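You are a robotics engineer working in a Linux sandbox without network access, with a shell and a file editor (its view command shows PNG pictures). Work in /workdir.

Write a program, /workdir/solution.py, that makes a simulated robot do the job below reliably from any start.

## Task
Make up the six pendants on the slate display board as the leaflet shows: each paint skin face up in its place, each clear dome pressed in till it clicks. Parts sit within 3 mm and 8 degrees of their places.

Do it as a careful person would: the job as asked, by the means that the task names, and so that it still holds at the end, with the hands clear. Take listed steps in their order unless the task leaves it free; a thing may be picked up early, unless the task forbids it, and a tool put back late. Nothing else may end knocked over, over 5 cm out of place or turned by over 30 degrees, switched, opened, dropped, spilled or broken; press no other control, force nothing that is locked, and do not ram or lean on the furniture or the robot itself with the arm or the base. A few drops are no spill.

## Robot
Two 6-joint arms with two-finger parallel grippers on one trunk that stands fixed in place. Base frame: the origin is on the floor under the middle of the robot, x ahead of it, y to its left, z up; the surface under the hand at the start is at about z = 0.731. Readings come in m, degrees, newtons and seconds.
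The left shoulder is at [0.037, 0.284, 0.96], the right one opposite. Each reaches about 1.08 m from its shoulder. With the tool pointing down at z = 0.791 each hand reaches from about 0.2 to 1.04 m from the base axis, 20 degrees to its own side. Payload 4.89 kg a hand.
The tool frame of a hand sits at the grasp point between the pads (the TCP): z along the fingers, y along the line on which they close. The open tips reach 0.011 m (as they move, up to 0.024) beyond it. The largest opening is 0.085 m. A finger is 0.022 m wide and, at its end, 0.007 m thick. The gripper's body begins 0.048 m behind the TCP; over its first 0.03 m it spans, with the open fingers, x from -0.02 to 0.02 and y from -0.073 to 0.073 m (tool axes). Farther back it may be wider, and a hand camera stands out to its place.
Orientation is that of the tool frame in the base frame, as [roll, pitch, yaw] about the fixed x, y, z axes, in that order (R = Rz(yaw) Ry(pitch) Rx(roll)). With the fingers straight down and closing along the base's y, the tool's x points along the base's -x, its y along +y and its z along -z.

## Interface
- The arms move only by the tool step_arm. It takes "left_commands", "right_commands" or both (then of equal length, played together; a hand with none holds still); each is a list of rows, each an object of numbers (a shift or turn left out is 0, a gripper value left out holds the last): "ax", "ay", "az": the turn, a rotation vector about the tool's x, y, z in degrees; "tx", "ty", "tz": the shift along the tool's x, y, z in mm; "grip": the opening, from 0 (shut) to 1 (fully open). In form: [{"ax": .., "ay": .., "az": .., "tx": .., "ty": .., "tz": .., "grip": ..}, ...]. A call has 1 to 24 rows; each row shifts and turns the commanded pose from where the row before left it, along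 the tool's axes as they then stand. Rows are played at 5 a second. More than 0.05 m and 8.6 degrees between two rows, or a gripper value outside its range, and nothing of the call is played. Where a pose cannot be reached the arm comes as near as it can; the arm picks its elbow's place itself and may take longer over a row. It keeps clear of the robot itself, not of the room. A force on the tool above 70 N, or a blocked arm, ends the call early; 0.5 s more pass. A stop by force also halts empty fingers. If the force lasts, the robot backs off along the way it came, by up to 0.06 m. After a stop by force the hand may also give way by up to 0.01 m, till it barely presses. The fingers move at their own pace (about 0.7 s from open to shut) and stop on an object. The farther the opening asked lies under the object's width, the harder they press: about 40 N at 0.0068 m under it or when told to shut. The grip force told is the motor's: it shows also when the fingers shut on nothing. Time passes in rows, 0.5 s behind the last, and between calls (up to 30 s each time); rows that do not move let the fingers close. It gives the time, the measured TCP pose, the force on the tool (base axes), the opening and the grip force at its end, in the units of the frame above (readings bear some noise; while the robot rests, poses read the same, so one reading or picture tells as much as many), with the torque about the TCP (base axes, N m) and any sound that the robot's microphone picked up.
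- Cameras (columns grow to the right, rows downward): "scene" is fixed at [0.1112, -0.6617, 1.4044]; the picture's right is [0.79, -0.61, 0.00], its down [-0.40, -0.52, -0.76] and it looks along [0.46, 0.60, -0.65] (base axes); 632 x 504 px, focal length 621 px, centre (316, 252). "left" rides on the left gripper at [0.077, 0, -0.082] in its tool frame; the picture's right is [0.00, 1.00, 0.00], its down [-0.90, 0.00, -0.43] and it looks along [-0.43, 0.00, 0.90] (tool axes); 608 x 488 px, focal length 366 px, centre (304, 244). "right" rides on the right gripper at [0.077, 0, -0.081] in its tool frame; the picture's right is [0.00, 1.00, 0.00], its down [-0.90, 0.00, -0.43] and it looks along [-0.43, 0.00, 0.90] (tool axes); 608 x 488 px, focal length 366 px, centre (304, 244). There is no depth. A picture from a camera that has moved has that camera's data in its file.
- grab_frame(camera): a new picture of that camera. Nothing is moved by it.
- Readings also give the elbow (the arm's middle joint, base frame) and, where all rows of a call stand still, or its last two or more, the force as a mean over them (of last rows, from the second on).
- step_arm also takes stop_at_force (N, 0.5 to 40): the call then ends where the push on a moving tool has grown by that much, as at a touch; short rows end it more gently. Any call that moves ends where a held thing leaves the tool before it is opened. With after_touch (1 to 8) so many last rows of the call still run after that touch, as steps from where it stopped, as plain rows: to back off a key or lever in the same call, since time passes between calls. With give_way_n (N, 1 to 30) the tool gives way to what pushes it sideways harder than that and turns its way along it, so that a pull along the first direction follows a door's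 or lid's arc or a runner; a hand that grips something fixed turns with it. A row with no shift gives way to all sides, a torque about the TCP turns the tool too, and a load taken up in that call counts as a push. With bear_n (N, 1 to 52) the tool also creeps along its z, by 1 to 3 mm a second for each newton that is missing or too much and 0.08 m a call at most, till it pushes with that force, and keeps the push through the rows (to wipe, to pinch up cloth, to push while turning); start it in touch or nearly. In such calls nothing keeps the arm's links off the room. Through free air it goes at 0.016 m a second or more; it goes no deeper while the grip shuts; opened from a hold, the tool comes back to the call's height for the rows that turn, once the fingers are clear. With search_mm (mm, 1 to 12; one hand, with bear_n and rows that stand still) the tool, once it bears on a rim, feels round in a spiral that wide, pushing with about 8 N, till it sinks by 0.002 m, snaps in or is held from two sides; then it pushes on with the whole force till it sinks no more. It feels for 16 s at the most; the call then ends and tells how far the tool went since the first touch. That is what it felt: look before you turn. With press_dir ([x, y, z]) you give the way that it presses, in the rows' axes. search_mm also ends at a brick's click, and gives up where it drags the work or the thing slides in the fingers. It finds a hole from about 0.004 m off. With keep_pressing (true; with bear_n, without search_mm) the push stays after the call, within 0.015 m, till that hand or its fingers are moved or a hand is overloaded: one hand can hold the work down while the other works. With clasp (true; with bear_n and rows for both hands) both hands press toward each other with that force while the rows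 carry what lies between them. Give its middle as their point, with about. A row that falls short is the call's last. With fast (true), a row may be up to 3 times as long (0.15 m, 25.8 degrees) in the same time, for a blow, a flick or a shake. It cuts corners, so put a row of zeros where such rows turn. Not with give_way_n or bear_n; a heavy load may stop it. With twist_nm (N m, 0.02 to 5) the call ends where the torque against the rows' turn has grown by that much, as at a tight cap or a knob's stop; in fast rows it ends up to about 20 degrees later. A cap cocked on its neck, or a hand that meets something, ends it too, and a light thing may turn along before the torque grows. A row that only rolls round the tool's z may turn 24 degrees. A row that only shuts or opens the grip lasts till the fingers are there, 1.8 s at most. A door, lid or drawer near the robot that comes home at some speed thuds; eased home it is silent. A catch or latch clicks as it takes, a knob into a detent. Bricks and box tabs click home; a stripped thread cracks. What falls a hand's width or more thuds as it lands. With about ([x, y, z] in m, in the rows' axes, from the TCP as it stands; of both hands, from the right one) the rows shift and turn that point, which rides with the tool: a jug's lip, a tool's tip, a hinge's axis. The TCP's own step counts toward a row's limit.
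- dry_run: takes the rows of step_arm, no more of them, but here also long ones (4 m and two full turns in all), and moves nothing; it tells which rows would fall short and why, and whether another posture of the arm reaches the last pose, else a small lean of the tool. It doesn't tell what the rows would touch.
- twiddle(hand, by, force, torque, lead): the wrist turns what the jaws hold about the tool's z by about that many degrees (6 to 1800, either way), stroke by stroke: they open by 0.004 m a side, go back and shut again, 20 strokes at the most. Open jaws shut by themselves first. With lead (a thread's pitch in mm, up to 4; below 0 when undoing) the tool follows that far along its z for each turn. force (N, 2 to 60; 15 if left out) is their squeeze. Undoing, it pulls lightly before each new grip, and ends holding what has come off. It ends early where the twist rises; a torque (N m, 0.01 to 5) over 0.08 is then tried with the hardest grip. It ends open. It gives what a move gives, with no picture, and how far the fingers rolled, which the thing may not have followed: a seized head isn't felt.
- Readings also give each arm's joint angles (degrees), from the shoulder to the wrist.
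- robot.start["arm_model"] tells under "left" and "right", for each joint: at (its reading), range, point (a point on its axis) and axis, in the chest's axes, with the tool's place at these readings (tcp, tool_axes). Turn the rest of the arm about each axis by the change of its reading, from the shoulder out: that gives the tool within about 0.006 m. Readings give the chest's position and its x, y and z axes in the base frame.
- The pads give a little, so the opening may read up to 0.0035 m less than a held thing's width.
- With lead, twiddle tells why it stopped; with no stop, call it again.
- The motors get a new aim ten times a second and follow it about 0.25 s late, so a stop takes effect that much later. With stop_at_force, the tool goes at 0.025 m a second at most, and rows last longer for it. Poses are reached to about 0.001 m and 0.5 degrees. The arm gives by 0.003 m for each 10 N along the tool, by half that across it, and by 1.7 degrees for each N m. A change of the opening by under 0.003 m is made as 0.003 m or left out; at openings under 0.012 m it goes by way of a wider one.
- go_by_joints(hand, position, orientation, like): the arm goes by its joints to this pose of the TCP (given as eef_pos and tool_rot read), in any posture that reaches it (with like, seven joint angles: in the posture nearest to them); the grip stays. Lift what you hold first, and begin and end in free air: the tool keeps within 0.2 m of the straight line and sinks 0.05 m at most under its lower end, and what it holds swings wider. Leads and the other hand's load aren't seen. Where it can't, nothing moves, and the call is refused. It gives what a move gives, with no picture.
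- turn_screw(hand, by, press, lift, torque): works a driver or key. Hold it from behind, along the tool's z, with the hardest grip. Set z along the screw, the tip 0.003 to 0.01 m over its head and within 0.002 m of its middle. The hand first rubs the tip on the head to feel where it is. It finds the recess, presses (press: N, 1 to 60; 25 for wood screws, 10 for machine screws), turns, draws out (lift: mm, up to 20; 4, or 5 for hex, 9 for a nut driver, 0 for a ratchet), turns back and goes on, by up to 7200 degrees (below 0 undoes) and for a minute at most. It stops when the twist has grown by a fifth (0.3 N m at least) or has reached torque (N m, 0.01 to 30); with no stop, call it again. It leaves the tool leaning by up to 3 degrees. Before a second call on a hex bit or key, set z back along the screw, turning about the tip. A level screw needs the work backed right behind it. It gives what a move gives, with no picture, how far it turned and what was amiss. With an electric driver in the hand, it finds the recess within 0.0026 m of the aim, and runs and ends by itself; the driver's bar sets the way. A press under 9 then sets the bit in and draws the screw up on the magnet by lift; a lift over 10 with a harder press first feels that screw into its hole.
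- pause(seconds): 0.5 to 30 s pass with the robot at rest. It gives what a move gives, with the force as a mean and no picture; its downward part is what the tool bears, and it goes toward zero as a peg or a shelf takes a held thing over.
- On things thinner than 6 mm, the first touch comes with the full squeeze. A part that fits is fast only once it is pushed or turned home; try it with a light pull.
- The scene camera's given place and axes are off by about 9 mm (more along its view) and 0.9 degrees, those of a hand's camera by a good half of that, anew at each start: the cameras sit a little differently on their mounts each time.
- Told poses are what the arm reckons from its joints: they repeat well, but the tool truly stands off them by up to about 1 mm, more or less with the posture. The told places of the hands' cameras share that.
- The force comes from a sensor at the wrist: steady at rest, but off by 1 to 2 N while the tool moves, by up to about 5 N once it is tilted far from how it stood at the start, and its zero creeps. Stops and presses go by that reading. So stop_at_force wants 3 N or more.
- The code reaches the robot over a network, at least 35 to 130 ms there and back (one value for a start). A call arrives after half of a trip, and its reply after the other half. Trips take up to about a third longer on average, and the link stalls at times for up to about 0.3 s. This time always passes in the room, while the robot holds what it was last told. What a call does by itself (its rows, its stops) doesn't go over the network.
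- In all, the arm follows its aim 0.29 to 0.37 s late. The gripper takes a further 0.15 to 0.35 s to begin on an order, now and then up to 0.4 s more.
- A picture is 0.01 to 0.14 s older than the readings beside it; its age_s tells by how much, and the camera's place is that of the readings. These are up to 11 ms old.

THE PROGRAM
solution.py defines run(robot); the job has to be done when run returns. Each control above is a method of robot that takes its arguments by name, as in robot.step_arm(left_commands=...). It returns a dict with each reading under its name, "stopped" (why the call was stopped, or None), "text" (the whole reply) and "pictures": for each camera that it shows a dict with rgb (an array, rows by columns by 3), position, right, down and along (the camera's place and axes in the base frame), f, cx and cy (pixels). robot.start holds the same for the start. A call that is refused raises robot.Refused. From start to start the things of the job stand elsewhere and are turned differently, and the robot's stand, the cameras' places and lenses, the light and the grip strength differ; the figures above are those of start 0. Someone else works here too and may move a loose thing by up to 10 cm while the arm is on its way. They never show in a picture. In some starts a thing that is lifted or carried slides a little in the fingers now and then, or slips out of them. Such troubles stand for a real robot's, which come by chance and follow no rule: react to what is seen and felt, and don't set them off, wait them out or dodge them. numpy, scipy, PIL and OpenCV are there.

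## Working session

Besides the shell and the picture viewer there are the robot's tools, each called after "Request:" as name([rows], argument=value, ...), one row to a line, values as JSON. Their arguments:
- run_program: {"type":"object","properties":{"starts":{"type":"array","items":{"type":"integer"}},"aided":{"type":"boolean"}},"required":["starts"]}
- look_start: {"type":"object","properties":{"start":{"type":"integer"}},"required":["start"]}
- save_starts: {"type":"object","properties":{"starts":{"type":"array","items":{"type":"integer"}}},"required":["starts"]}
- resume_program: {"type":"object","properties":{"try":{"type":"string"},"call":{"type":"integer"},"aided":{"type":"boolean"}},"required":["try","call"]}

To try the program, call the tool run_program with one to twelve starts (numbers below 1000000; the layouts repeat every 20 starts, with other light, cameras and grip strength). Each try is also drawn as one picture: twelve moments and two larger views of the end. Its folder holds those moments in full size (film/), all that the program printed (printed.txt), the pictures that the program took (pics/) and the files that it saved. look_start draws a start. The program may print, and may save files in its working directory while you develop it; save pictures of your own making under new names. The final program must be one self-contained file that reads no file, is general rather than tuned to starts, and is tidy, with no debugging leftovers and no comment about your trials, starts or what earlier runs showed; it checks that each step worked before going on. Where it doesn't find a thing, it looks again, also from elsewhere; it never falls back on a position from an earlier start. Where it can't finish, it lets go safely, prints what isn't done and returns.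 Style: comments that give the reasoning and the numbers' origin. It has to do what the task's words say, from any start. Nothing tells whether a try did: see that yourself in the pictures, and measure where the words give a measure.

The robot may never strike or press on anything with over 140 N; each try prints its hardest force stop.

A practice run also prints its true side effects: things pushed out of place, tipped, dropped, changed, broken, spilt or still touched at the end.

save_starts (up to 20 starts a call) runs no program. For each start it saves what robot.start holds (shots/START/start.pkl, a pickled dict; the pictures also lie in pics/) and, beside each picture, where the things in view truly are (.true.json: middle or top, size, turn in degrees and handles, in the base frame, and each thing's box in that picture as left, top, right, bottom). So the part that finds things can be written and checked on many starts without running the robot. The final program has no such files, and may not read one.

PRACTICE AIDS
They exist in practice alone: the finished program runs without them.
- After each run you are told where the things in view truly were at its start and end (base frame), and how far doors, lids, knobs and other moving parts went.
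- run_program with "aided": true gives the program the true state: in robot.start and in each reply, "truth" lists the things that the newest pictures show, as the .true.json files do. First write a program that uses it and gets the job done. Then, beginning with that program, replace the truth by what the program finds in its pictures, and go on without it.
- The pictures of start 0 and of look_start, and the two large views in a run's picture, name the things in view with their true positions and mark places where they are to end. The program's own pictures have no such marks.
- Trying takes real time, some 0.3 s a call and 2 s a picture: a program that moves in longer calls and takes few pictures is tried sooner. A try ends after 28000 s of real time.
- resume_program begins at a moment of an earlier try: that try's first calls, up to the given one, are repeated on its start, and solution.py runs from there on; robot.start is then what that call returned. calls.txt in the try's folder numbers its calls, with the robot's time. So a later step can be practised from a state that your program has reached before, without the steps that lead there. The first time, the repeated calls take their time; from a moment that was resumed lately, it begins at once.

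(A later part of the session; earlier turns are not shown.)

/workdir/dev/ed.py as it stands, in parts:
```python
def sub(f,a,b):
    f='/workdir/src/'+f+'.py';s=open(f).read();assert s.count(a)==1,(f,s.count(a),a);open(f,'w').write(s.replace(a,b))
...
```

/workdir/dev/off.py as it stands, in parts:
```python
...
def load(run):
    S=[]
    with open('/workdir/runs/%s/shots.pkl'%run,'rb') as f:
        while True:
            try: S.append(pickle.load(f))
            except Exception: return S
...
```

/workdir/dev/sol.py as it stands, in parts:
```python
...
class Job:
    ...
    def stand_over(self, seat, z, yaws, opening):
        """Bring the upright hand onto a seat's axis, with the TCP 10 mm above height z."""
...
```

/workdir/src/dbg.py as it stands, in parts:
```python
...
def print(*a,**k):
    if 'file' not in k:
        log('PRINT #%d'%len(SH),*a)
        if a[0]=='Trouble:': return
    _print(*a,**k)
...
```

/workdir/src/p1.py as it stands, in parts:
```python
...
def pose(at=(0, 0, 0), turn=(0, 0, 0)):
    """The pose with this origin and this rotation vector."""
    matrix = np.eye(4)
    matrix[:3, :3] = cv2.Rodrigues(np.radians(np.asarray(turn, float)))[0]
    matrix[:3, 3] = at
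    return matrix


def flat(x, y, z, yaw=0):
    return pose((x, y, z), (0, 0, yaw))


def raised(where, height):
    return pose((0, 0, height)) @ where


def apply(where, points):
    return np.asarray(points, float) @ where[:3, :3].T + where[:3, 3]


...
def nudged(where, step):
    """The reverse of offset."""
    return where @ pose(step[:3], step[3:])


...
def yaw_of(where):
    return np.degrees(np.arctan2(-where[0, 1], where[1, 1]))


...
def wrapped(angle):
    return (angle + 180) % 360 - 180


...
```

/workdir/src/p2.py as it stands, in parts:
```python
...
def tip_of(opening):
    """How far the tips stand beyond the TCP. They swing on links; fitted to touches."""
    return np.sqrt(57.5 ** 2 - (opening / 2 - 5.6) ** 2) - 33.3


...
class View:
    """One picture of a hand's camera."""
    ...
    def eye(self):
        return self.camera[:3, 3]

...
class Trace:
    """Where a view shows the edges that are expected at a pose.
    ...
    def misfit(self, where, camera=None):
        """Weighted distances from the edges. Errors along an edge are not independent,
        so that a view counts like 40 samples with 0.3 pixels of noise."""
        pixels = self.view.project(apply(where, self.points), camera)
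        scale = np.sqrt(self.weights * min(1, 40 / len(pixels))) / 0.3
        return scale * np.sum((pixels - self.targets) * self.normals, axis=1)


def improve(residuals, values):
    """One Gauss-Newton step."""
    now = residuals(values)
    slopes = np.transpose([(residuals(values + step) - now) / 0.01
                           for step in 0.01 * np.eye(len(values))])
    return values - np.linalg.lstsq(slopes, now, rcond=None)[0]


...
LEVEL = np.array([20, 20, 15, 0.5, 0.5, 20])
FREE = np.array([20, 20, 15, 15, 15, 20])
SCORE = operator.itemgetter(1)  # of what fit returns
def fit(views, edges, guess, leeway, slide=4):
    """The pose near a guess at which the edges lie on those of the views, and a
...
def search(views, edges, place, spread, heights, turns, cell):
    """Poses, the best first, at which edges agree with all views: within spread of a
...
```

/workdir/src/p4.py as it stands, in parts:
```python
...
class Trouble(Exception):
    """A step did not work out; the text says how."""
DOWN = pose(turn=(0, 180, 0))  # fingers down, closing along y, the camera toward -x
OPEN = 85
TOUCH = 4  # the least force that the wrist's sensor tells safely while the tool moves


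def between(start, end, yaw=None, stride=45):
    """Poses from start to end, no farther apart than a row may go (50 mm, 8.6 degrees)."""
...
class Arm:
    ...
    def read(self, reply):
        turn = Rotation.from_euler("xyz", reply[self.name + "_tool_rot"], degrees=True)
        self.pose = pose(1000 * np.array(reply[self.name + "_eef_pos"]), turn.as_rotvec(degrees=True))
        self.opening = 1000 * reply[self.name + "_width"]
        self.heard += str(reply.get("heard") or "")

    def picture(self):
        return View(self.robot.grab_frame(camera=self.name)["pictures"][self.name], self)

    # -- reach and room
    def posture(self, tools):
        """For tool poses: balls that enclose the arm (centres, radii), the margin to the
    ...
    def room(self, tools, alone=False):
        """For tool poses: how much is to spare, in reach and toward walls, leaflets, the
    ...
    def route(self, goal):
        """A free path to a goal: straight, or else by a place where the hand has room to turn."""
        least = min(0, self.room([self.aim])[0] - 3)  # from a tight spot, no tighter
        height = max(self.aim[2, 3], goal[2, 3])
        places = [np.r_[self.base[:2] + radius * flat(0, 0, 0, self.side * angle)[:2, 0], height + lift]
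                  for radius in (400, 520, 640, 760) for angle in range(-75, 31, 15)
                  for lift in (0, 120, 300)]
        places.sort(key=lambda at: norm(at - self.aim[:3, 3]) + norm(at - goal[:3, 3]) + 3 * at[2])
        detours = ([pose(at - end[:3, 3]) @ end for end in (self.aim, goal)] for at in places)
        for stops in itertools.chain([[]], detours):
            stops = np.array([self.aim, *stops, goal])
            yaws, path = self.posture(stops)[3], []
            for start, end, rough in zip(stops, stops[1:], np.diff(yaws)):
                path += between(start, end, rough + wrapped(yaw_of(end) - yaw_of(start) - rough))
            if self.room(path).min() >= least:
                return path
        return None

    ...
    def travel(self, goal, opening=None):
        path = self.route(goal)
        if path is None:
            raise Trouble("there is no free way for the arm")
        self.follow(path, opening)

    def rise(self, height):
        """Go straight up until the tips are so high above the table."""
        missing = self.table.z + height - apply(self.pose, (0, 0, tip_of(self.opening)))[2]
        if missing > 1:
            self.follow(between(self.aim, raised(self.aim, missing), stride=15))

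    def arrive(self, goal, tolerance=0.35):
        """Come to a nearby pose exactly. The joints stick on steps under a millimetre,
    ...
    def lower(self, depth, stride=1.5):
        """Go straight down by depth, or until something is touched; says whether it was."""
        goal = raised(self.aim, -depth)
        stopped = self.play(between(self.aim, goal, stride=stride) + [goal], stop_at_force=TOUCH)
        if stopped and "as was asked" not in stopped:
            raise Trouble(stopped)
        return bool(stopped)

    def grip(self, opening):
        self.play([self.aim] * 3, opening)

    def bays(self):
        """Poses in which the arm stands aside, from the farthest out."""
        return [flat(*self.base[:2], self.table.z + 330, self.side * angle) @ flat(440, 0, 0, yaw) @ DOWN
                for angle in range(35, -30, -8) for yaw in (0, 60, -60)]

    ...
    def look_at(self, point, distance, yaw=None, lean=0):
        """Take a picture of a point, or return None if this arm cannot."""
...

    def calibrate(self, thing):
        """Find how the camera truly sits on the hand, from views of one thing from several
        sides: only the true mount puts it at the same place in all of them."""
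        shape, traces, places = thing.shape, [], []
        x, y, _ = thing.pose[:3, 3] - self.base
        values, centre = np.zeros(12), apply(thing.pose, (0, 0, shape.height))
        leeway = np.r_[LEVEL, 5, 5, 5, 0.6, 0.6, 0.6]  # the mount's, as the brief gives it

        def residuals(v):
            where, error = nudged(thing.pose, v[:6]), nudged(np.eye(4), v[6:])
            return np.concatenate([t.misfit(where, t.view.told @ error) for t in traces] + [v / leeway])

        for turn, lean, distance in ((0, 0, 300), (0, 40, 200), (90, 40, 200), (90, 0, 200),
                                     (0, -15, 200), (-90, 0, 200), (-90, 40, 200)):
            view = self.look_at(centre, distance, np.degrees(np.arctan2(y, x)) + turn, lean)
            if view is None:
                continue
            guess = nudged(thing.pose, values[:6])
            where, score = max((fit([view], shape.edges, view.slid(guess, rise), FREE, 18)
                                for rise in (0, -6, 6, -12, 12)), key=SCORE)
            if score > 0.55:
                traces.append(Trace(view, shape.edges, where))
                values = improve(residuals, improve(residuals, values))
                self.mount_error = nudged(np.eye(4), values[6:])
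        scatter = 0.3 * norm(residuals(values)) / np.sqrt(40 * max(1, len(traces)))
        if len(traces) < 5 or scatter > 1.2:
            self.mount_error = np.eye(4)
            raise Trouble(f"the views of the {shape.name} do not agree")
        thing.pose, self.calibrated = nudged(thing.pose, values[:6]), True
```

```bash
cd /workdir && head -c 29000 src/p5.py
```

```text
# ------------------------------------------------------------------- the job

# How far above its foot the tips hold a part: a little more than it sinks into its seat.
# A skin is too thin for that; it is let go in the bezel's mouth and drops the last 8 mm.
BITE = {STRIP: 6.5, BEZEL: 5.5, SKIN: 0.2, DOME: 5}
# How far under its width the grip is asked to close: 7 gives the full force.
SQUEEZE = {STRIP: 7, BEZEL: 7, SKIN: 4, DOME: 7}
CARRY = 62  # height of the tips on the way: clear of the pendants, yet no great fall


def grasp(shape, yaw, lean, along):
    """A tool pose in the part's frame. A leaning hand holds with the lower corner of its pads."""
    inset = 10 * np.sqrt(abs(lean) / 45)
    height = BITE[shape] + (10 - inset) * np.sin(np.radians(abs(lean)))
    return (flat(along, 0, height, yaw) @ DOWN @ pose(turn=(0, lean, 0))
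            @ pose((np.sign(lean) * inset, 0, -tip_of(shape.width))))


class Seat:
    """A place that the leaflet shows a part in."""

    def __init__(self, name, shape, parent, local, colour=None):
        self.name, self.shape, self.colour = name, shape, colour
        self.parent, self.local = parent, local
        self.part, self.tries = None, 0

    @property
    def holder(self):
        return self.parent.part

    @property
    def yaw(self):
        return self.parent.yaw if self.parent else yaw_of(self.part.pose)

    @property
    def pose(self):
        return flat(*apply(self.holder.pose, self.local[:3, 3]), self.yaw)

    @property
    def depth(self):
        return self.holder.shape.height - self.local[2, 3]

    def choices(self):
        """The poses that fill it; only a dome may be turned at will."""
        return [self.pose @ flat(0, 0, 0, yaw) for yaw in range(0, 360, 30 if self.shape is DOME else 360)]


class Transfer:
    """The best way for one arm to take a part to one of some places, and what it costs."""

    def __init__(self, arm, part, places):
        shape, table = part.shape, arm.table
        self.arm, self.part = arm, part
        options = np.array(list(itertools.product(
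            range(0, 360, 15 if shape.round else 180), (0, 8, -8, 16, -16, 28, -28, 40),
            (0,) if shape.round else (0, 25, -25, 50, -50))))
        grasps = np.array([grasp(shape, *option) for option in options])
        picks = part.pose @ grasps
        # The fingers' outsides, opened by 3 mm a side, at the grip and on the way down to it.
        half, tip = shape.width / 2 + 3, tip_of(shape.width)
        fingers = carried(picks, [(x, side * (half + y), tip - z) for side in (-1, 1)
                                  for x in (-11, -4, 4, 11)
                                  for y, z in ((0, 0), (7, 0), (14, 10), (16, 25), (25, 42))])
        fingers = np.hstack([fingers + (0, 0, rise) for rise in (0.8, 10)])
        gaps = np.full(len(options), 12.0)
        for thing in table.things:
            if thing is not part and thing.beside(part.pose[None, :3, 3]) < 110:
                points = fingers.reshape(-1, 3)
                # A finger that stays above a thing is not in its way, however near.
                distance = np.where(apply(inv(thing.pose), points)[:, 2] > thing.shape.height,
                                    12, thing.distance(points))
                gaps = np.minimum(gaps, distance.reshape(len(options), -1).min(axis=1))
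        turns, failures = arm.posture(picks)[3], min(3, part.failures.count(arm))
        cost = (self.cramp(picks) + abs(options[:, 1]) + 0.3 * abs(options[:, 2]) + 1.5 * (12 - gaps)
                + np.where(gaps < 0.5, np.inf, 0) + 100 * abs(picks[:, 2, 1])
                + 0.02 * abs(turns - arm.posture(arm.aim[None])[3])
                # After a failure, the hand tries from another side.
                + failures * (5 + 3 * np.cos(np.radians(2 * turns + 137 * failures))))
        costs = [cost + self.cramp(place @ grasps) + 0.01 * abs(arm.posture(place @ grasps)[3] - turns)
                 for place in places]
        self.choice, best = np.unravel_index(np.argmin(costs), np.shape(costs))
        self.cost, self.place, self.grasp = np.min(costs), places[self.choice], grasps[best]
        self.opening = shape.width + 6 + min(8, max(0, gaps[best] - 2))

    def cramp(self, tools):
        """A cost for working at these poses: none with ample room, endless without any."""
        room = np.minimum(*(self.arm.room(raised(tools, rise), alone=True) for rise in (0, 50)))
        return np.where(room < 2, np.inf, 0.1 * np.maximum(0, 30 - room))


class Job:
    """The leaflet's steps, and the skills that they take."""

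    TRIES = 10  # rounds for one seat before it is given up

    def __init__(self, robot):
        self.robot, self.table = robot, Table()
        self.arm, other = Arm(robot, "left", self.table), Arm(robot, "right", self.table)
        self.arm.other, other.other = other, self.arm
        self.board = Seat("board", BOARD, None, None)
        strips = [Seat(f"{row} strip", STRIP, self.board, recess)
                  for row, recess in zip(("upper", "lower"), RECESSES)]
        bezels, skins, domes = [], [], []
        for strip, colours in zip(strips, COLOURS):
            for pocket, colour in zip(POCKETS, colours):
                bezels.append(Seat(f"bezel of the {colour} pendant", BEZEL, strip, pocket))
                skins.append(Seat(f"{colour} skin", SKIN, bezels[-1], SKIN_SEAT, colour))
                domes.append(Seat(f"dome of the {colour} pendant", DOME, bezels[-1], DOME_SEAT))
        self.seats = strips + bezels + skins + domes

    # -- getting to know the table

    def survey(self):
        """Look round from above the start, where there is room, then find the board."""
        table, views = self.table, []
        for arm in (self.arm, self.arm.other):
            arm.travel(flat(arm.aim[0, 3] - 60, arm.aim[1, 3], table.z + 410) @ DOWN, OPEN)
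            home = arm.aim[:3, 3]
            for yaw, lean in ((0, 25), (0, -20), (arm.side * 80, 0), (0, 0)):
                path = between(arm.aim, flat(*home, yaw) @ DOWN @ pose(turn=(0, lean, 0)))
                if arm.room(path).min() >= min(0, arm.room([arm.aim])[0] - 3):
                    arm.follow(path + path[-1:])
                views.append(arm.picture())
        self.map(views)
        further = self.sweep(self.arm.aim[:3, 3], 800, 470)
        while not (table.all(BOARD) and table.leaflets):
            views.append(next(further, None))
            if views[-1] is None:
                raise Trouble("the board and its leaflet were not found")
            self.map(views[-1:])
        self.board.part = table.all(BOARD)[0]
        table.surveyed, table.z = True, self.board.part.pose[2, 3]
        self.use(self.arm)
        # With the true height and camera, the same pictures give a better map.
        table.seen[:] = table.green[:] = False
        for thing in table.things:
            thing.sighting = np.inf
        self.map(views)
        for view in views:
            table.spot_round(view)
        # Board and rest look the same both ways round; "up" is the way toward the leaflet.
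        for thing in table.all(BOARD) + table.all(REST):
            backward = thing.pose[:3, 1] @ table.frame[:3, 0] < 0
            thing.pose = flat(*thing.pose[:2, 3], table.z, yaw_of(thing.pose) + 180 * backward)

    def map(self, views):
        for view in views:
            self.table.chart(view)
            self.table.spot_large(view)
        self.table.find_leaflets()

    def switch_to(self, arm):
        arm.other.park()
        self.arm = arm

    def use(self, arm):
        """Let this arm work, after calibrating it on the best thing that it can get round."""
        self.switch_to(arm)
        for attempt in range(4):
            if arm.calibrated:
                return
            things = [thing for shape in (BOARD, STRIP, SKIN, BEZEL, DOME)
                      for thing in self.table.all(shape)
                      if not any(seat.part and seat.holder is thing for seat in self.seats)
                      and not (thing.seated and shape is DOME)]
            things.sort(key=lambda thing: max(200, abs(norm(thing.pose[:2, 3] - arm.base[:2]) - 600)))
            try:
                anchor = things[attempt // 2 % len(things)]
                arm.calibrate(anchor)
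                if not arm.other.calibrated:
                    self.table.z = anchor.pose[2, 3]  # at first, all these stand on the top
            except Trouble:
                self.look(anchor.pose[:3, 3], 350)
        if not arm.calibrated:
            raise Trouble(f"the {arm.name} camera could not be calibrated")

    def look(self, point, distance, yaw=None):
        view = self.arm.look_at(point, distance, yaw)
        if view is None:
            raise Trouble("the hand cannot get a view of the place")
        self.table.spot(view, large=distance > 240)
        return view

    def sweep(self, centre, radius, distance):
        """Views that cover the table round a point, working outward, by whichever arm can."""
        points = [point for point in self.table.lattice(0.6 * distance, 0.25 * distance)
                  if norm((point - centre)[:2]) < radius] or [centre]
        for arm in (self.arm, self.arm.other):
            pending, points = points, []
            while pending:
                pending.sort(key=lambda at: norm((at - centre)[:2]) + norm((at - arm.aim[:3, 3])[:2]))
                point, view = pending.pop(0), None
                if len(arm.viewpoints(point, distance, 0, alone=True)):
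                    self.switch_to(arm)
                    view = arm.look_at(point, distance)
                if view:
                    yield view
                else:
                    points.append(point)

    def find(self, seat):
        """A loose part for a seat: the nearest that is known, else one searched for, first
        round the place where one went missing, then everywhere, then from closer up."""
        views = itertools.chain(*(self.sweep(self.missed, radius, distance) for radius, distance in
                                  ((0, 320), (260, 300), (750, 380), (750, 240))))
        while True:
            parts = [part for part in self.table.all(seat.shape)
                     if not part.seated and part.colour == seat.colour]
            if parts:
                return min(parts, key=lambda part: apart(part.pose, seat.pose) * (1 + len(part.failures)))
            view = next(views, None)
            if view is None:
                seat.tries += self.TRIES // 2
                raise Trouble("no such part was found")
            self.table.spot(view)

    # -- taking a part

    def plan(self, part, seat):
        """The transfer to make next, and whether it ends in the seat. If no arm can do that
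        in one grip, or the part's tilt is unsure, it first goes to a free spot."""
        arms = (self.arm, self.arm.other)
        # Glass shows no tilt, so a dome across an edge is first laid flat.
        if part.shape is not DOME or len(self.table.resting_poses(DOME, part.pose)) == 1:
            own, other = (Transfer(arm, part, seat.choices()) for arm in arms)
            best = own if own.cost < other.cost + 8 else other
            if best.cost < 42:
                return best, True
        front = self.board.part.pose[:3, 3] - 120 * self.table.frame[:3, 0]
        spots = sorted(self.table.free_spots(part),
                       key=lambda at: norm(at - front) + 0.7 * norm(at - part.pose[:3, 3]))
        for spot in spots[:60:3]:
            places = [flat(*spot, yaw) for yaw in range(0, 360, 60)]
            for arm in arms:
                transfer = Transfer(arm, part, places)
                there = Thing(part.shape, transfer.place)
                if transfer.cost < np.inf and apart(there.pose, part.pose) > 60 and any(
                        Transfer(taker, there, seat.choices()).cost < 30 for taker in arms):
                    return transfer, False
        raise Trouble("neither hand can get at the part")

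    def examine(self, transfer):
        """Look closely at a part from above, and make sure that it is still there."""
        part = transfer.part
        self.missed = apply(part.pose, (0, 0, part.shape.height))
        yaw = yaw_of(part.pose @ transfer.grasp)
        view = self.look(self.missed, 190 if part.shape.round else 290, yaw)
        if part not in self.table.things or norm(part.pose[:2, 3] - self.missed[:2]) > 30:
            raise Trouble("the part is no longer where it was seen")
        if part.shape is SKIN:
            self.orient(part, view)
        return view

    def orient(self, skin, view):
        """Give a skin's pose the turn of its marbling. On the rest, that stands as in the
        leaflet; anywhere else, it is compared with how it looked there."""
        if skin.pattern is None:
            rests = self.table.all(REST)
            yaw = yaw_of(rests[0].pose) if rests else yaw_of(self.table.frame) - 90
            skin.pose = skin.pose @ flat(0, 0, 0, yaw - yaw_of(skin.pose))
            skin.pattern = pattern_of(view, skin.pose)
        else:
            likeness = np.fft.irfft((pattern_of(view, skin.pose) * skin.pattern.conj()).sum(axis=0), 360)
            skin.pose = skin.pose @ flat(0, 0, 0, np.argmax(likeness))

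    def pick(self, transfer, view):
        arm, part, shape = self.arm, transfer.part, transfer.part.shape
        arm.travel(raised(part.pose @ transfer.grasp, 38), OPEN)
        where, score = self.table.measure([arm.picture(), view], shape, part.pose)
        if score < 0.4:
            raise Trouble("the part looks different from close by")
        part.pose = where
        goal, above = where @ transfer.grasp, shape.height - BITE[shape] + 3
        arm.grip(transfer.opening)
        arm.arrive(raised(goal, above), 0.7)
        arm.lower(above, 3)
        if arm.pose[2, 3] - goal[2, 3] > 2:
            raise Trouble("the fingers met something on the way down")
        where, score = fit([arm.picture()], shape.edges, where, LYING)
        if score < 0.35:
            raise Trouble("the part is not between the fingers")
        arm.grip(shape.width - SQUEEZE[shape])
        arm.held, arm.in_hand = part, inv(arm.pose) @ where
        arm.in_hand[1, 3] = 0  # the pads have centred it
        if not self.holding():
            raise Trouble("the fingers did not close on the part")
        arm.rise(CARRY)
        self.check_hold()

    def holding(self):
        return abs(self.arm.opening - self.arm.held.shape.width) < 2.2

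    def check_hold(self):
        """Measure how the part sits in the fingers, where it may slide and swing. Returns
        the view with the part masked, for measuring what is below."""
        arm, part = self.arm, self.arm.held
        if not self.holding():
            raise Trouble("the part has slipped out")
        view, expected = arm.picture(), arm.pose @ arm.in_hand
        where, score = fit([view], part.shape.edges, expected, np.array([3, 3, 0.4, 0.3, 0.3, 0.5]))
        if score < 0.8:
            swings = [pose((0, 0, 20)) @ pose(turn=(0, angle, 0)) @ pose((0, 0, drop - 20))
                      for angle in (0, 8, -8, 18, -18) for drop in (0, 3)]
            slipped = max((fit([view], part.shape.edges, arm.pose @ swing @ arm.in_hand,
                               np.array([5, 5, 3, 5, 5, 1]), 16) for swing in swings), key=SCORE)
            if slipped[1] > score + 0.1:
                where, score = slipped
        if score > 0.42:
            arm.in_hand = inv(arm.pose) @ where
        part.pose = arm.pose @ arm.in_hand
        return view.without([part])

    # -- putting it down

    def carry(self, place, aside=0):
        """Bring the held part over a place, or so far beside it toward the camera's side."""
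        arm = self.arm
        for share in (1, 0.5, 0):
            goal = place @ inv(arm.in_hand)
            goal[:2, 3] += share * aside * unit(goal[:2, 0])
            goal[2, 3] += self.table.z + CARRY - BITE[arm.held.shape] - place[2, 3]
            if arm.room([goal])[0] > 0:
                break
        arm.travel(goal)
        arm.follow([goal])

    def release(self):
        arm, part = self.arm, self.arm.held
        part.pose, arm.held = arm.pose @ arm.in_hand, None
        arm.grip(part.shape.width + 6)
        arm.rise(CARRY)

    def lay_down(self, place):
        """Set the held part on the bare table."""
        arm, part = self.arm, self.arm.held
        self.carry(place)
        self.check_hold()
        arm.follow(between(arm.aim, raised(place @ inv(arm.in_hand), 26), stride=20))
        arm.lower(28, 3)
        self.release()
        part.pose = place

    def locate_holder(self, seat, view):
        """Measure what the seat is part of; says whether it is where it should be."""
        holder = seat.holder
        edges, others = holder.shape.edges, []
        if holder.shape is BEZEL:
            edges = edges[edges[:, 2] == BEZEL.height]  # the rest is hidden by pocket and skin
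        else:
            others = [other.part for other in self.seats if other.part and other.holder is holder]
        where, score = fit([view.without(others)], edges, holder.pose, LYING * (1, 1, 0.5, 1, 1, 1), 7)
        if score > 0.5:
            holder.pose = flat(*where[:3, 3], seat.yaw if holder.shape is BEZEL else yaw_of(where))
        return score > 0.5

    def insert(self, seat, choice):
        """Lower the held part into its seat and let go."""
        arm, shape = self.arm, seat.shape
        # From a little aside, the camera sees past a round part, or to the end of a recess.
        self.carry(seat.choices()[choice], -32 if shape.round else 45)
        if not self.locate_holder(seat, self.check_hold()):
            raise Trouble(f"the {seat.holder.shape.name} is not where it was")
        self.carry(seat.choices()[choice])
        above = seat.depth + 4
        # Seats have 0.6 mm of play or more, so probes 1 mm apart cannot all miss.
        for shift in ((0, 0), (0, 0), (1, 0), (-1, 0), (0, 1), (0, -1), (2, 0), (-2, 0)):
            for _ in range(3):
                before = arm.in_hand
                goal = seat.choices()[choice] @ inv(before) @ pose((*shift, 0))
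                arm.arrive(raised(goal, above))
                self.check_hold()
                if norm(offset(before, arm.in_hand)[:2]) < 0.5:
                    break
            arm.lower(6 if shape is SKIN else above + 1)
            sunk = seat.holder.top - (arm.pose @ arm.in_hand)[2, 3]
            if sunk > 1.8 or shape is SKIN:
                break
        self.release()

    def sits(self, seat, part):
        """Look from above whether a part is in its seat, well within 3 mm and 8 degrees."""
        view = self.arm.look_at(seat.pose[:3, 3], 190 if part.shape.round else 290)
        if view is None:
            raise Trouble("the hand cannot get a view of the seat")
        part.pose = seat.pose
        self.locate_holder(seat, view.without([] if part.shape is SKIN else [part]))
        where, score = fit([view], part.shape.edges, seat.pose, LYING)
        error = offset(seat.pose, where)
        part.pose = flat(*where[:2, 3], seat.pose[2, 3], yaw_of(where))
        return score > 0.55 and norm(error[:2]) < 1.6 and error[2] < 2.2 and abs(error[5]) < 6

    def gather(self, seat):
        """Push a skin or dome that hangs on the rim into the mouth: the fingers close on
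        the bezel's axis just above the rim, from two directions."""
        arm, width = self.arm, seat.shape.width + 0.6
        for yaw in (45, -45):
            self.stand_over(seat, seat.holder.top + 0.8 + tip_of(width), (seat.yaw + yaw, seat.yaw + yaw + 180), 62)
            arm.lower(10, 2)
            arm.grip(width)
            arm.grip(width + 10)
            arm.rise(CARRY)

    def stand_over(self, seat, z, yaws, opening):
        """Bring the upright hand onto a seat's axis, with the TCP 10 mm above height z."""
        arm = self.arm
        goals = [flat(*seat.pose[:2, 3], z + 10, yaw) @ DOWN for yaw in yaws]
        goals = [goal for goal, room in zip(goals, arm.room(goals)) if room > 0]
        if not goals:
            raise Trouble("the hand cannot stand upright over the seat")
        goal = min(goals, key=lambda goal: np.ptp(arm.posture(np.array([goal, arm.aim]))[3]))
        arm.travel(raised(goal, max(0, self.table.z + CARRY + tip_of(opening) - goal[2, 3])))
        arm.grip(opening)
        arm.arrive(goal, 0.8)

    def press(self, seat):
        """Press a dome home with the shut fingertips; says whether it clicked."""
        arm = self.arm
        home = seat.pose[2, 3] + DOME.height + tip_of(0)
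        self.stand_over(seat, home, yaw_of(arm.aim) + np.arange(0, 360, 30), 0)
        # In the mouth a dome stands 1.5 mm proud; on the rim it would be 4.7.
        if arm.lower(13) and arm.pose[2, 3] - home < 3.2:
            for force in (14, 26, 38, 52):  # push fits take up to 45 N
                if force > 14 and "snap" in arm.heard:
                    break
                arm.play([arm.aim] * 6, bear_n=force)
            # The arm has yielded by about 0.5 mm for each newton, which is taken back first.
            arm.play(between(arm.aim, raised(arm.aim, 36), stride=12) + [raised(arm.aim, 36)])
        arm.rise(CARRY)
        return "snap" in arm.heard

    # -- the loop

    def fill(self, seat):
        """One round for a seat: fetch a part and put it in, or at least nearer."""
        part = self.part = self.find(seat)
        transfer, direct = self.plan(part, seat)
        for _ in range(3):
            self.use(transfer.arm)
            view = self.examine(transfer)
            transfer, direct = self.plan(part, seat)
            if transfer.arm is self.arm:
                break
        self.pick(transfer, view)
        if not direct:
            self.lay_down(transfer.place)
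            return
        self.arm.heard = ""
        self.insert(seat, transfer.choice)
        for last in (seat.shape in (STRIP, BEZEL), True):
            if self.press(seat) if seat.shape is DOME else self.sits(seat, part):
                seat.part, part.seated = part, True
                return
            if last:
                raise Trouble("the part does not sit in its seat")
            self.gather(seat)

    def recover(self):
        """After trouble, empty the hand safely and take a fresh look at the work."""
        arm, part = self.arm, self.arm.held
        if part and self.holding():
            arm.rise(CARRY)
            places = [flat(*spot, yaw_of(arm.pose @ arm.in_hand)) for spot in self.table.free_spots(part)]
            places = [place for place in places if arm.room([place @ inv(arm.in_hand)])[0] > 20]
            if places:
                self.lay_down(min(places, key=lambda place: apart(place, arm.pose)))
            else:
                arm.lower(CARRY, 3)
        if arm.held:
            self.release()
            part.pose = flat(*part.pose[:2, 3], self.table.z, yaw_of(part.pose))
        arm.rise(CARRY)
        if part:
            self.missed = part.pose[:3, 3]
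            self.look(self.missed, 320)

    def next_seat(self):
        """The first open seat in the leaflet's order that has all its parts under it."""
        for index, seat in enumerate(self.seats):
            under = [other for other in self.seats[:index] if other.shape is SKIN and other.parent is seat.parent]
            if not seat.part and seat.tries < self.TRIES and all(other.part for other in under + [seat.parent]):
                return seat
        return None

    def attempt(self, step, *arguments):
        """Run a step; says whether it went through."""
        try:
            step(*arguments)
        except (Trouble, self.robot.Refused) as trouble:
            print("Trouble:", trouble)
            return False
        return True

    def work(self):
        if any(self.attempt(self.survey) for _ in range(2)):
            self.missed = self.board.part.pose[:3, 3]
            while seat := self.next_seat():
                seat.tries, self.part = seat.tries + 1, None
                if not self.attempt(self.fill, seat):
                    if self.part:
                        self.part.failures.append(self.arm)
                    any(self.attempt(self.recover) for _ in range(3))
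        self.attempt(self.arm.rise, 150)
        missing = [seat.name for seat in self.seats if not seat.part]
        print("Not done: " + ", ".join(missing) if missing else "All six pendants are made up.")


def run(robot):
    Job(robot).work()
```

```bash
cd /workdir && cat src/dbg.py dev/build.sh dev/off.py dev/t28.py dev/ed.py dev/v.py; ls runs | tail -30; df -h /workdir | tail -1
```

```text
import pickle,time,sys,traceback
LOG=open('log.txt','w');SH=[];ST={'t':0,'t0':time.time()}
def log(*a): print('%6.1f'%ST['t'],*a,file=LOG,flush=True)
np.set_printoptions(precision=2,suppress=True,linewidth=220)
def P(w): return '(%.1f %.1f %.1f y%.1f t%.1f)'%(*w[:3,3],yaw_of(w),tilt_of(w))
def pic(self):
    r=self.robot.grab_frame(camera=self.name);p=r["pictures"][self.name];ST['truth']=r.get('truth') or []
    d=dict(p,hand=self.name,tcp=(self.pose[:3,3]/1000,self.pose[:3,:3]),width=self.opening/1000,cal=offset(np.eye(4),self.mount_error),calibrated=self.calibrated,truth=r.get('truth'),z=self.table.z,
           things=[(t.shape.name,t.pose.copy(),t.colour,t.seated) for t in self.table.things],held=self.held and (self.held.shape.name,self.in_hand.copy()),
           frame=(self.table.frame,self.table.low,self.table.high,self.table.leaflets))
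    d['why']='/'.join(f.name for f in traceback.extract_stack()[-5:-1] if f.name not in('w','attempt','work','look_at','<genexpr>'))
    with open('shots.pkl','ab') as f: pickle.dump(d,f)
    SH.append(0);v=View(p,self);v.idx=len(SH)-1
    return v
Arm.picture=pic
def near(w,name):
    o=[]
    for t in ST.get('truth',[]):
        if 'centre' in t and name in t['name']:
            c=np.array(t['centre'])*1000
            if name=='bezel': c=c-apply(flat(0,0,0,t['yaw']),(0,4.8,0))
            if norm(c[:2]-w[:2,3])<20: o.append('TRUE d(%.1f %.1f) foot%.0f y%d t%d'%(*(w[:2,3]-c[:2]),t['foot_top_z'][0]*1000,t['yaw'],t['tilt']))
    return ' '.join(o)
def wrap(cls,name,post):
    f=getattr(cls,name)
    def w(*a,**k):
        r=f(*a,**k);m=post(r,*a,**k)
        if m: log(name,m)
        return r
    setattr(cls,name,w)
_fit=fit;FITS=[]
def fit(*a,**k):
    r=_fit(*a,**k);FITS.append(r);del FITS[:-40];return r
def rd(r,s,rep):
    ST['t']=rep['time'];ST['F']=rep[s.name+'_ft_force']
    st=rep.get('stopped')
    if rep.get('heard') or (st and 'as was asked' not in st): return '%s %s F%s'%(rep.get('heard'),st,ST['F'])
wrap(Arm,'read',rd)
wrap(Arm,'calibrate',lambda r,s,t:'%s %s on %s %s %s'%(s.name,offset(np.eye(4),s.mount_error),t.shape.name,P(t.pose),near(t.pose,t.shape.name)))
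wrap(Arm,'lower',lambda r,s,*a:'touch %s tips %.1f'%(r,apply(s.pose,(0,0,tip_of(s.opening)))[2]-s.table.z)+(' foot %.1f'%((s.pose@s.in_hand)[2,3]-s.table.z) if s.held else ''))
wrap(Job,'survey',lambda r,s:'z %.1f '%s.table.z+' '.join('%s(%d,%d)'%(t.colour or t.shape.name,*t.pose[:2,3]) for t in s.table.things))
wrap(Job,'find',lambda r,s,seat:'=== %s try %d #%d %s'%(seat.name,seat.tries,len(SH),P(r.pose)))
wrap(Job,'examine',lambda r,s,t:'#%d %s %s'%(r.idx,P(t.part.pose),near(t.part.pose,t.part.shape.name)))
wrap(Table,'measure',lambda r,s,v,sh,*a,**k:len(v)>1 and '#%d %s %.2f %s'%(v[0].idx,P(r[0]),r[1],near(r[0],sh.name)))
_pick=Job.pick
def pick(s,t,*a):
    log('pick',t.arm.name,'cost %.1f open %.0f tool'%(t.cost,t.opening),P(t.part.pose@t.grasp),'->',P(t.place@t.grasp));return _pick(s,t,*a)
Job.pick=pick
_ch=Job.check_hold
def ch(s,*a):
    b=s.arm.in_hand.copy();FITS.clear();r=_ch(s,*a);h=s.arm.in_hand
    log('hold #%d w%.1f'%(r.idx,s.arm.opening),'at',h[:3,3],'d',h[:3,3]-b[:3,3],'rot',b[:3,:3]@offset(b,h)[3:],'sc %.2f %.2f'%(FITS[0][1],max(f[1] for f in FITS)));return r
Job.check_hold=ch
wrap(Job,'locate_holder',lambda r,s,seat,v:'#%d %s %.2f %s'%(v.idx,P(FITS[-1][0]),FITS[-1][1],near(FITS[-1][0],seat.holder.shape.name)))
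wrap(Job,'sits',lambda r,s,seat,p:'%s #%d %s %.2f %s'%(r,len(SH)-1,offset(seat.pose,FITS[-1][0]),FITS[-1][1],near(p.pose,p.shape.name)))
wrap(Job,'press',lambda r,s,seat:str(r))
wrap(Job,'gather',lambda r,s,seat:'GATHERED')
wrap(Job,'lay_down',lambda r,s,p:'LAID '+P(p))
_print=print
def print(*a,**k):
    if 'file' not in k:
        log('PRINT #%d'%len(SH),*a)
        if a[0]=='Trouble:': return
    _print(*a,**k)
def run(robot):
    try: Job(robot).work()
    except BaseException: log(traceback.format_exc());raise
    finally: log('END real %.0f cpu %.0f pics %d'%(time.time()-ST['t0'],time.process_time(),len(SH)))
#!/bin/bash
# usage: build.sh [extra files...]
cd /workdir; cat src/p[0-9].py > dev/sol.py; cat dev/sol.py "$@" > solution.py
import pickle,sys,time
from sol import *
from mont import mont
np.set_printoptions(precision=2,suppress=True,linewidth=170)
cv2.setNumThreads(1)
class FA:
    def __init__(s,cal=np.zeros(6),c=False): s.mount_error=pose(cal[:3],cal[3:]);s.calibrated=c
def mk(s,a):
    a.pose=pose(s['tcp'][0]*1000);a.pose[:3,:3]=s['tcp'][1];a.opening=s['width']*1000
    return View(s,a)
def draw(v,items,sc=1,box=None,mask=True,gain=1.3):
    im=np.clip(v.rgb*gain,0,255).astype(np.uint8)
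    if mask: im[cv2.morphologyEx(v.clear,cv2.MORPH_GRADIENT,np.ones((2,2),np.uint8))>0]=(0,120,255)
    im=cv2.resize(im,None,fx=sc,fy=sc,interpolation=cv2.INTER_CUBIC)
    for e,w,*lab in items:
        t=Trace(v,e,w)
        if not t.usable: continue
        uv=v.project(apply(w,t.points))
        for u,k in zip(uv,t.weights): cv2.circle(im,tuple(np.round((u+.5)*sc-.5).astype(int)),1 if sc>1 else 0,(255,0,0) if k<.4 else (255,255,0),-1)
        if lab: cv2.putText(im,lab[0],tuple((uv.mean(0)*sc+[-20,-18]).astype(int)),0,.4,(255,80,255),1)
    if box:
        c=(v.project(apply(items[0][1],[[0,0,5]]))[0]*sc).astype(int);im=np.pad(im,((box,box),(box,box),(0,0)))[max(0,c[1]):c[1]+2*box,max(0,c[0]):c[0]+2*box]
    return im
def load(run):
    S=[]
    with open('/workdir/runs/%s/shots.pkl'%run,'rb') as f:
        while True:
            try: S.append(pickle.load(f))
            except Exception: return S
SHAPES={s.name:s for s in (BOARD,STRIP,BEZEL,SKIN,DOME,REST,MAT)}
def state(s):
    v=mk(s,FA(s['cal'],s['calibrated']));t=Table();t.z=s['z'];t.frame,t.low,t.high,t.leaflets=s['frame'];t.surveyed=True
    for n,w,c,se in s['things']:
        th=Thing(SHAPES[n],w,c);th.seated=se;t.things.append(th)
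    return v,t
KEY={'strip':'display strip','bezel':'bezel','skin':'skin disc','dome':'dome','board':'display board'}
def trues(s,name):
    o=[]
    for t in s['truth'] or []:
        if 'centre' in t and KEY[name] in t['name']:
            c=np.array(t['centre'])*1000.
            if name=='bezel': c=c-apply(flat(0,0,0,t['yaw']),(0,4.8,0))
            o.append(dict(t,c=c,pose=flat(c[0],c[1],t['foot_top_z'][0]*1000,t['yaw'])))
    return o
def runs(*pre):
    import glob
    return [d.split('/')[-1] for p in pre for d in sorted(glob.glob('/workdir/runs/%s*'%p))]
from off import *
import sol
# locate on recorded pairs:  run i j shape x y spread
def go(r,i,j,name,x,y,spread,yaw=0,colour=None):
    S=load(r);v,tb=state(S[j]);v0,_=state(S[i]);sh=SHAPES[name]
    tb.things=[t for t in tb.things if t.seated or not(t.shape.round or t.shape is sh)]
    p=Thing(sh,flat(x,y,tb.z+10,yaw),colour);p.spread=spread;t0=time.time();F=[]
    f0=sol.fit
    def f(*a,**k): r=f0(*a,**k);F.append(r);return r
    sol.fit=f;ok=tb.locate([v0,v],p);sol.fit=f0
    print(r,name,ok,p.middle,'tilt %.0f yaw %.0f'%(tilt_of(p.pose),yaw_of(p.pose)),p.level,p.colour,np.array([f[1] for f in F]),'%.1fs'%(time.time()-t0),'base %.0f'%np.degrees(np.arccos(unit(v.eye-p.middle)@unit(v0.eye-p.middle))),[(t['c'],t['tilt'],t['yaw']) for t in trues(S[j],name) if norm(t['c'][:2]-(x,y))<spread])
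if __name__=='__main__':
    go('012_start103',171,234,'dome',640,110,22)
    go('012_start103',171,160,'dome',640,110,22)
    go('012_start103',171,160,'dome',600,100,70)
    go('012_start104',107,113,'skin',500,250,70,colour='red')
    go('012_start104',112,113,'skin',520,270,22,colour='red')
    go('012_start106',27,310,'strip',640,234,70,-95)
    go('012_start103',65,66,'bezel',480,520,22)
    go('012_start105',45,46,'bezel',510,300,22)
    go('012_start107',108,109,'skin',653,-151,22,colour='yellow')
    go('012_start103',144,145,'dome',330,-86,22)
    go('012_start103',148,149,'dome',435,-227,22)
def sub(f,a,b):
    f='/workdir/src/'+f+'.py';s=open(f).read();assert s.count(a)==1,(f,s.count(a),a);open(f,'w').write(s.replace(a,b))
def cut(f,a,b,new=''):
    f='/workdir/src/'+f+'.py';s=open(f).read();assert s.count(a)==1,(f,s.count(a),a);i=s.index(a);j=s.index(b,i);open(f,'w').write(s[:i]+new+s[j:])
from off import *
# usage: v.py out cols scale run:idx,idx ...
ims=[]
for a in sys.argv[4:]:
    r,ii=a.split(':');S=load(r)
    for i in ii.split(','):
        s=S[int(i)];v,t=state(s)
        im=np.ascontiguousarray(draw(v,[(th.shape.edges,th.pose) for th in t.things],1,gain=1.2)[::-1,::-1])
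        cv2.putText(im,'%s #%s %s'%(r,i,s['why'][-30:]),(5,20),0,.6,(255,255,255),2);ims.append(im)
mont(ims,int(sys.argv[2]),'/workdir/pics/%s.png'%sys.argv[1],float(sys.argv[3]))
006_start37
006_start38
006_start39
007_start0
007_start25
007_start38
008_start0
009_start41
009_start42
009_start44
009_start45
009_start46
009_start49
009_start51
009_start54
009_start55
009_start57
009_start58
009_start59
010_start0
010_start41
011_start41
012_start100
012_start101
012_start102
012_start103
012_start104
012_start105
012_start106
012_start107
/dev/vda        252G  5.0G   77G   7% /
```

```bash
cd /workdir/dev && cat > e1.py <<'EOF'
from ed import *
sub('p4','''        return View(self.robot.grab_frame(camera=self.name)["pictures"][self.name], self)
''','''        reply = self.robot.grab_frame(camera=self.name)
        self.read(reply)
        return View(reply["pictures"][self.name], self)
''')
sub('p4','''TOUCH = 4  # the least force that the wrist's sensor tells safely while the tool moves
''','''TOUCH = 4  # the least force that the wrist's sensor tells safely while the tool moves
CARRY = 62  # height of the tips on the way: clear of the pendants, yet no great fall
''')
sub('p5','''CARRY = 62  # height of the tips on the way: clear of the pendants, yet no great fall
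''','')
sub('p4','''                path += between(start, end, rough + wrapped(yaw_of(end) - yaw_of(start) - rough))
''','''                turn = rough + wrapped(yaw_of(end) - yaw_of(start) - rough)
                path += between(start, end, turn, 28 if self.held else 45)
''')
sub('p4','''    def bays(self):
''','''    def stand_over(self, point, yaws, opening):
        """Bring the upright hand, in any of these turns, with its tips 10 mm over a point."""
        goals = [raised(flat(*point, yaw), 10 + tip_of(opening)) @ DOWN for yaw in yaws]
        goals = [goal for goal, room in zip(goals, self.room(goals)) if room > 0]
        if not goals:
            raise Trouble("the hand cannot stand upright there")
        goal = min(goals, key=lambda goal: np.ptp(self.posture(np.array([goal, self.aim]))[3]))
        self.travel(raised(goal, max(5, self.table.z + CARRY - point[2])))
        self.grip(opening)
        self.arrive(goal, 0.8)

    def bays(self):
''')
s=open('/workdir/src/p4.py').read()
i=s.index('    def calibrate(self, thing):')
open('/workdir/src/p4.py','w').write(s[:i]+'''    def calibrate(self, thing):
        """Find how the camera truly sits on the hand, from views of one large thing from
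        several sides: only the true mount puts it at the same place in all of them, and
        at the height at which the fingertips feel it."""
        shape, traces, heights = thing.shape, [], []
        x, y, _ = thing.pose[:3, 3] - self.base
        heading, centre = np.degrees(np.arctan2(y, x)), apply(thing.pose, (0, 0, shape.height))
        values = np.zeros(12)  # corrections to the thing's pose and to the mount
        leeway = np.r_[LEVEL, 5, 5, 5, 0.6, 0.6, 0.6]  # the mount's, as the brief gives it

        def residuals(v):
            where, error = nudged(thing.pose, v[:6]), nudged(np.eye(4), v[6:])
            return np.concatenate([trace.misfit(where, trace.view.told @ error) for trace in traces]
                                  + [v / leeway, (where[2, 3] - np.array(heights)) / 0.1])

        for turn, lean, distance in ((0, 0, 300), (0, 40, 200), (90, 40, 200), (90, 0, 200),
                                     (0, -15, 200), (-90, 0, 200), (-90, 40, 200)):
            view = self.look_at(centre, distance, heading + turn, lean)
            if view is None:
                continue
            guess = nudged(thing.pose, values[:6])
            guesses = search([view], shape.outline, guess[:3, 3], 40, guess[2, 3] + np.arange(-21, 22, 3),
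                             [flat(0, 0, 0, yaw_of(guess) + yaw) for yaw in (-1.5, 0, 1.5)], 2)
            where, score = max((fit([view], shape.edges, start, FREE) for start in [guess] + guesses[:3]),
                               key=SCORE)
            if score > 0.55:
                traces.append(Trace(view, shape.edges, where))
                values = improve(residuals, improve(residuals, values))
                self.mount_error = nudged(np.eye(4), values[6:])
        self.mount_error = np.eye(4)
        if len(traces) < 4 or 0.3 * norm(residuals(values)) / np.sqrt(40 * len(traces)) > 1.2:
            raise Trouble(f"the views of the {shape.name} do not agree")
        # This spot is bare on the board, on a strip and on the skin rest alike.
        spot = apply(nudged(thing.pose, values[:6]), (30, 0, shape.height))
        self.stand_over(spot, yaw_of(thing.pose) + np.arange(0, 360, 90), 0)
        if self.lower(14):
            heights.append(self.pose[2, 3] - tip_of(0) - shape.height)
        self.rise(CARRY)
        if not heights or abs(heights[0] + shape.height - spot[2]) > 4:
            raise Trouble(f"the {shape.name} is not felt where it is seen")
        values = improve(residuals, values)
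        thing.pose, self.mount_error = nudged(thing.pose, values[:6]), nudged(np.eye(4), values[6:])
        self.calibrated = True
''')
EOF
python e1.py; grep -h "lower touch True" ../runs/012_start10{0,1}/log.txt | head -70 | awk '{print $6,$8}' | tr '\n' ';'; python - <<'EOF'
import pickle
d=pickle.load(open('/workdir/shots/0/start.pkl','rb'));print(d.keys())
EOF
sed -n 1,12p ../runs/012_start100/calls.txt | cut -c1-300
```

```text
18.8 13.3;24.3 18.1;22.7 16.6;23.8 17.7;23.5 17.4;24.3 18.2;23.3 17.1;23.4 17.3;23.7 17.5;27.6 22.6;28.2 22.4;34.6 33.8;34.9 35.1;34.9 33.3;6.1 0.2;35.9 30.6;46.4 ;36.8 31.4;46.5 ;37.4 31.2;46.3 ;37.0 31.6;46.4 ;36.5 31.2;46.4 ;19.3 13.2;35.8 26.8;35.6 26.5;35.7 26.5;35.5 26.3;35.7 26.6;35.7 26.4;36.1 26.8;35.7 26.4;35.7 35.2;35.6 35.5;35.4 33.8;11.3 2.6;47.1 ;47.4 ;47.4 ;47.6 ;46.2 36.1;45.6 43.0;41.4 42.8;39.3 43.2;51.1 41.1;50.9 40.2;51.1 40.4;51.0 40.6;50.8 40.5;51.0 40.7;51.0 40.9;50.9 41.0;60.9 ;dict_keys(['stopped', 'text', 'time', 'left_eef_pos', 'left_tool_rot', 'left_ft_force', 'left_torque', 'left_width', 'left_grasp_force', 'left_joint angles', 'left_elbow', 'right_eef_pos', 'right_tool_rot', 'right_ft_force', 'right_torque', 'right_width', 'right_grasp_force', 'right_joint angles', 'right_elbow', 'chest position', 'chest axes', 'pictures', 'arm_model'])
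1 1.7 s step_arm
2 3.6 s step_arm
3 3.7 s grab_frame
4 6.0 s step_arm
5 6.1 s grab_frame
6 9.9 s step_arm
7 10.0 s grab_frame
8 13.1 s step_arm
9 13.2 s grab_frame
10 14.9 s step_arm
11 16.9 s step_arm
12 16.9 s grab_frame
```

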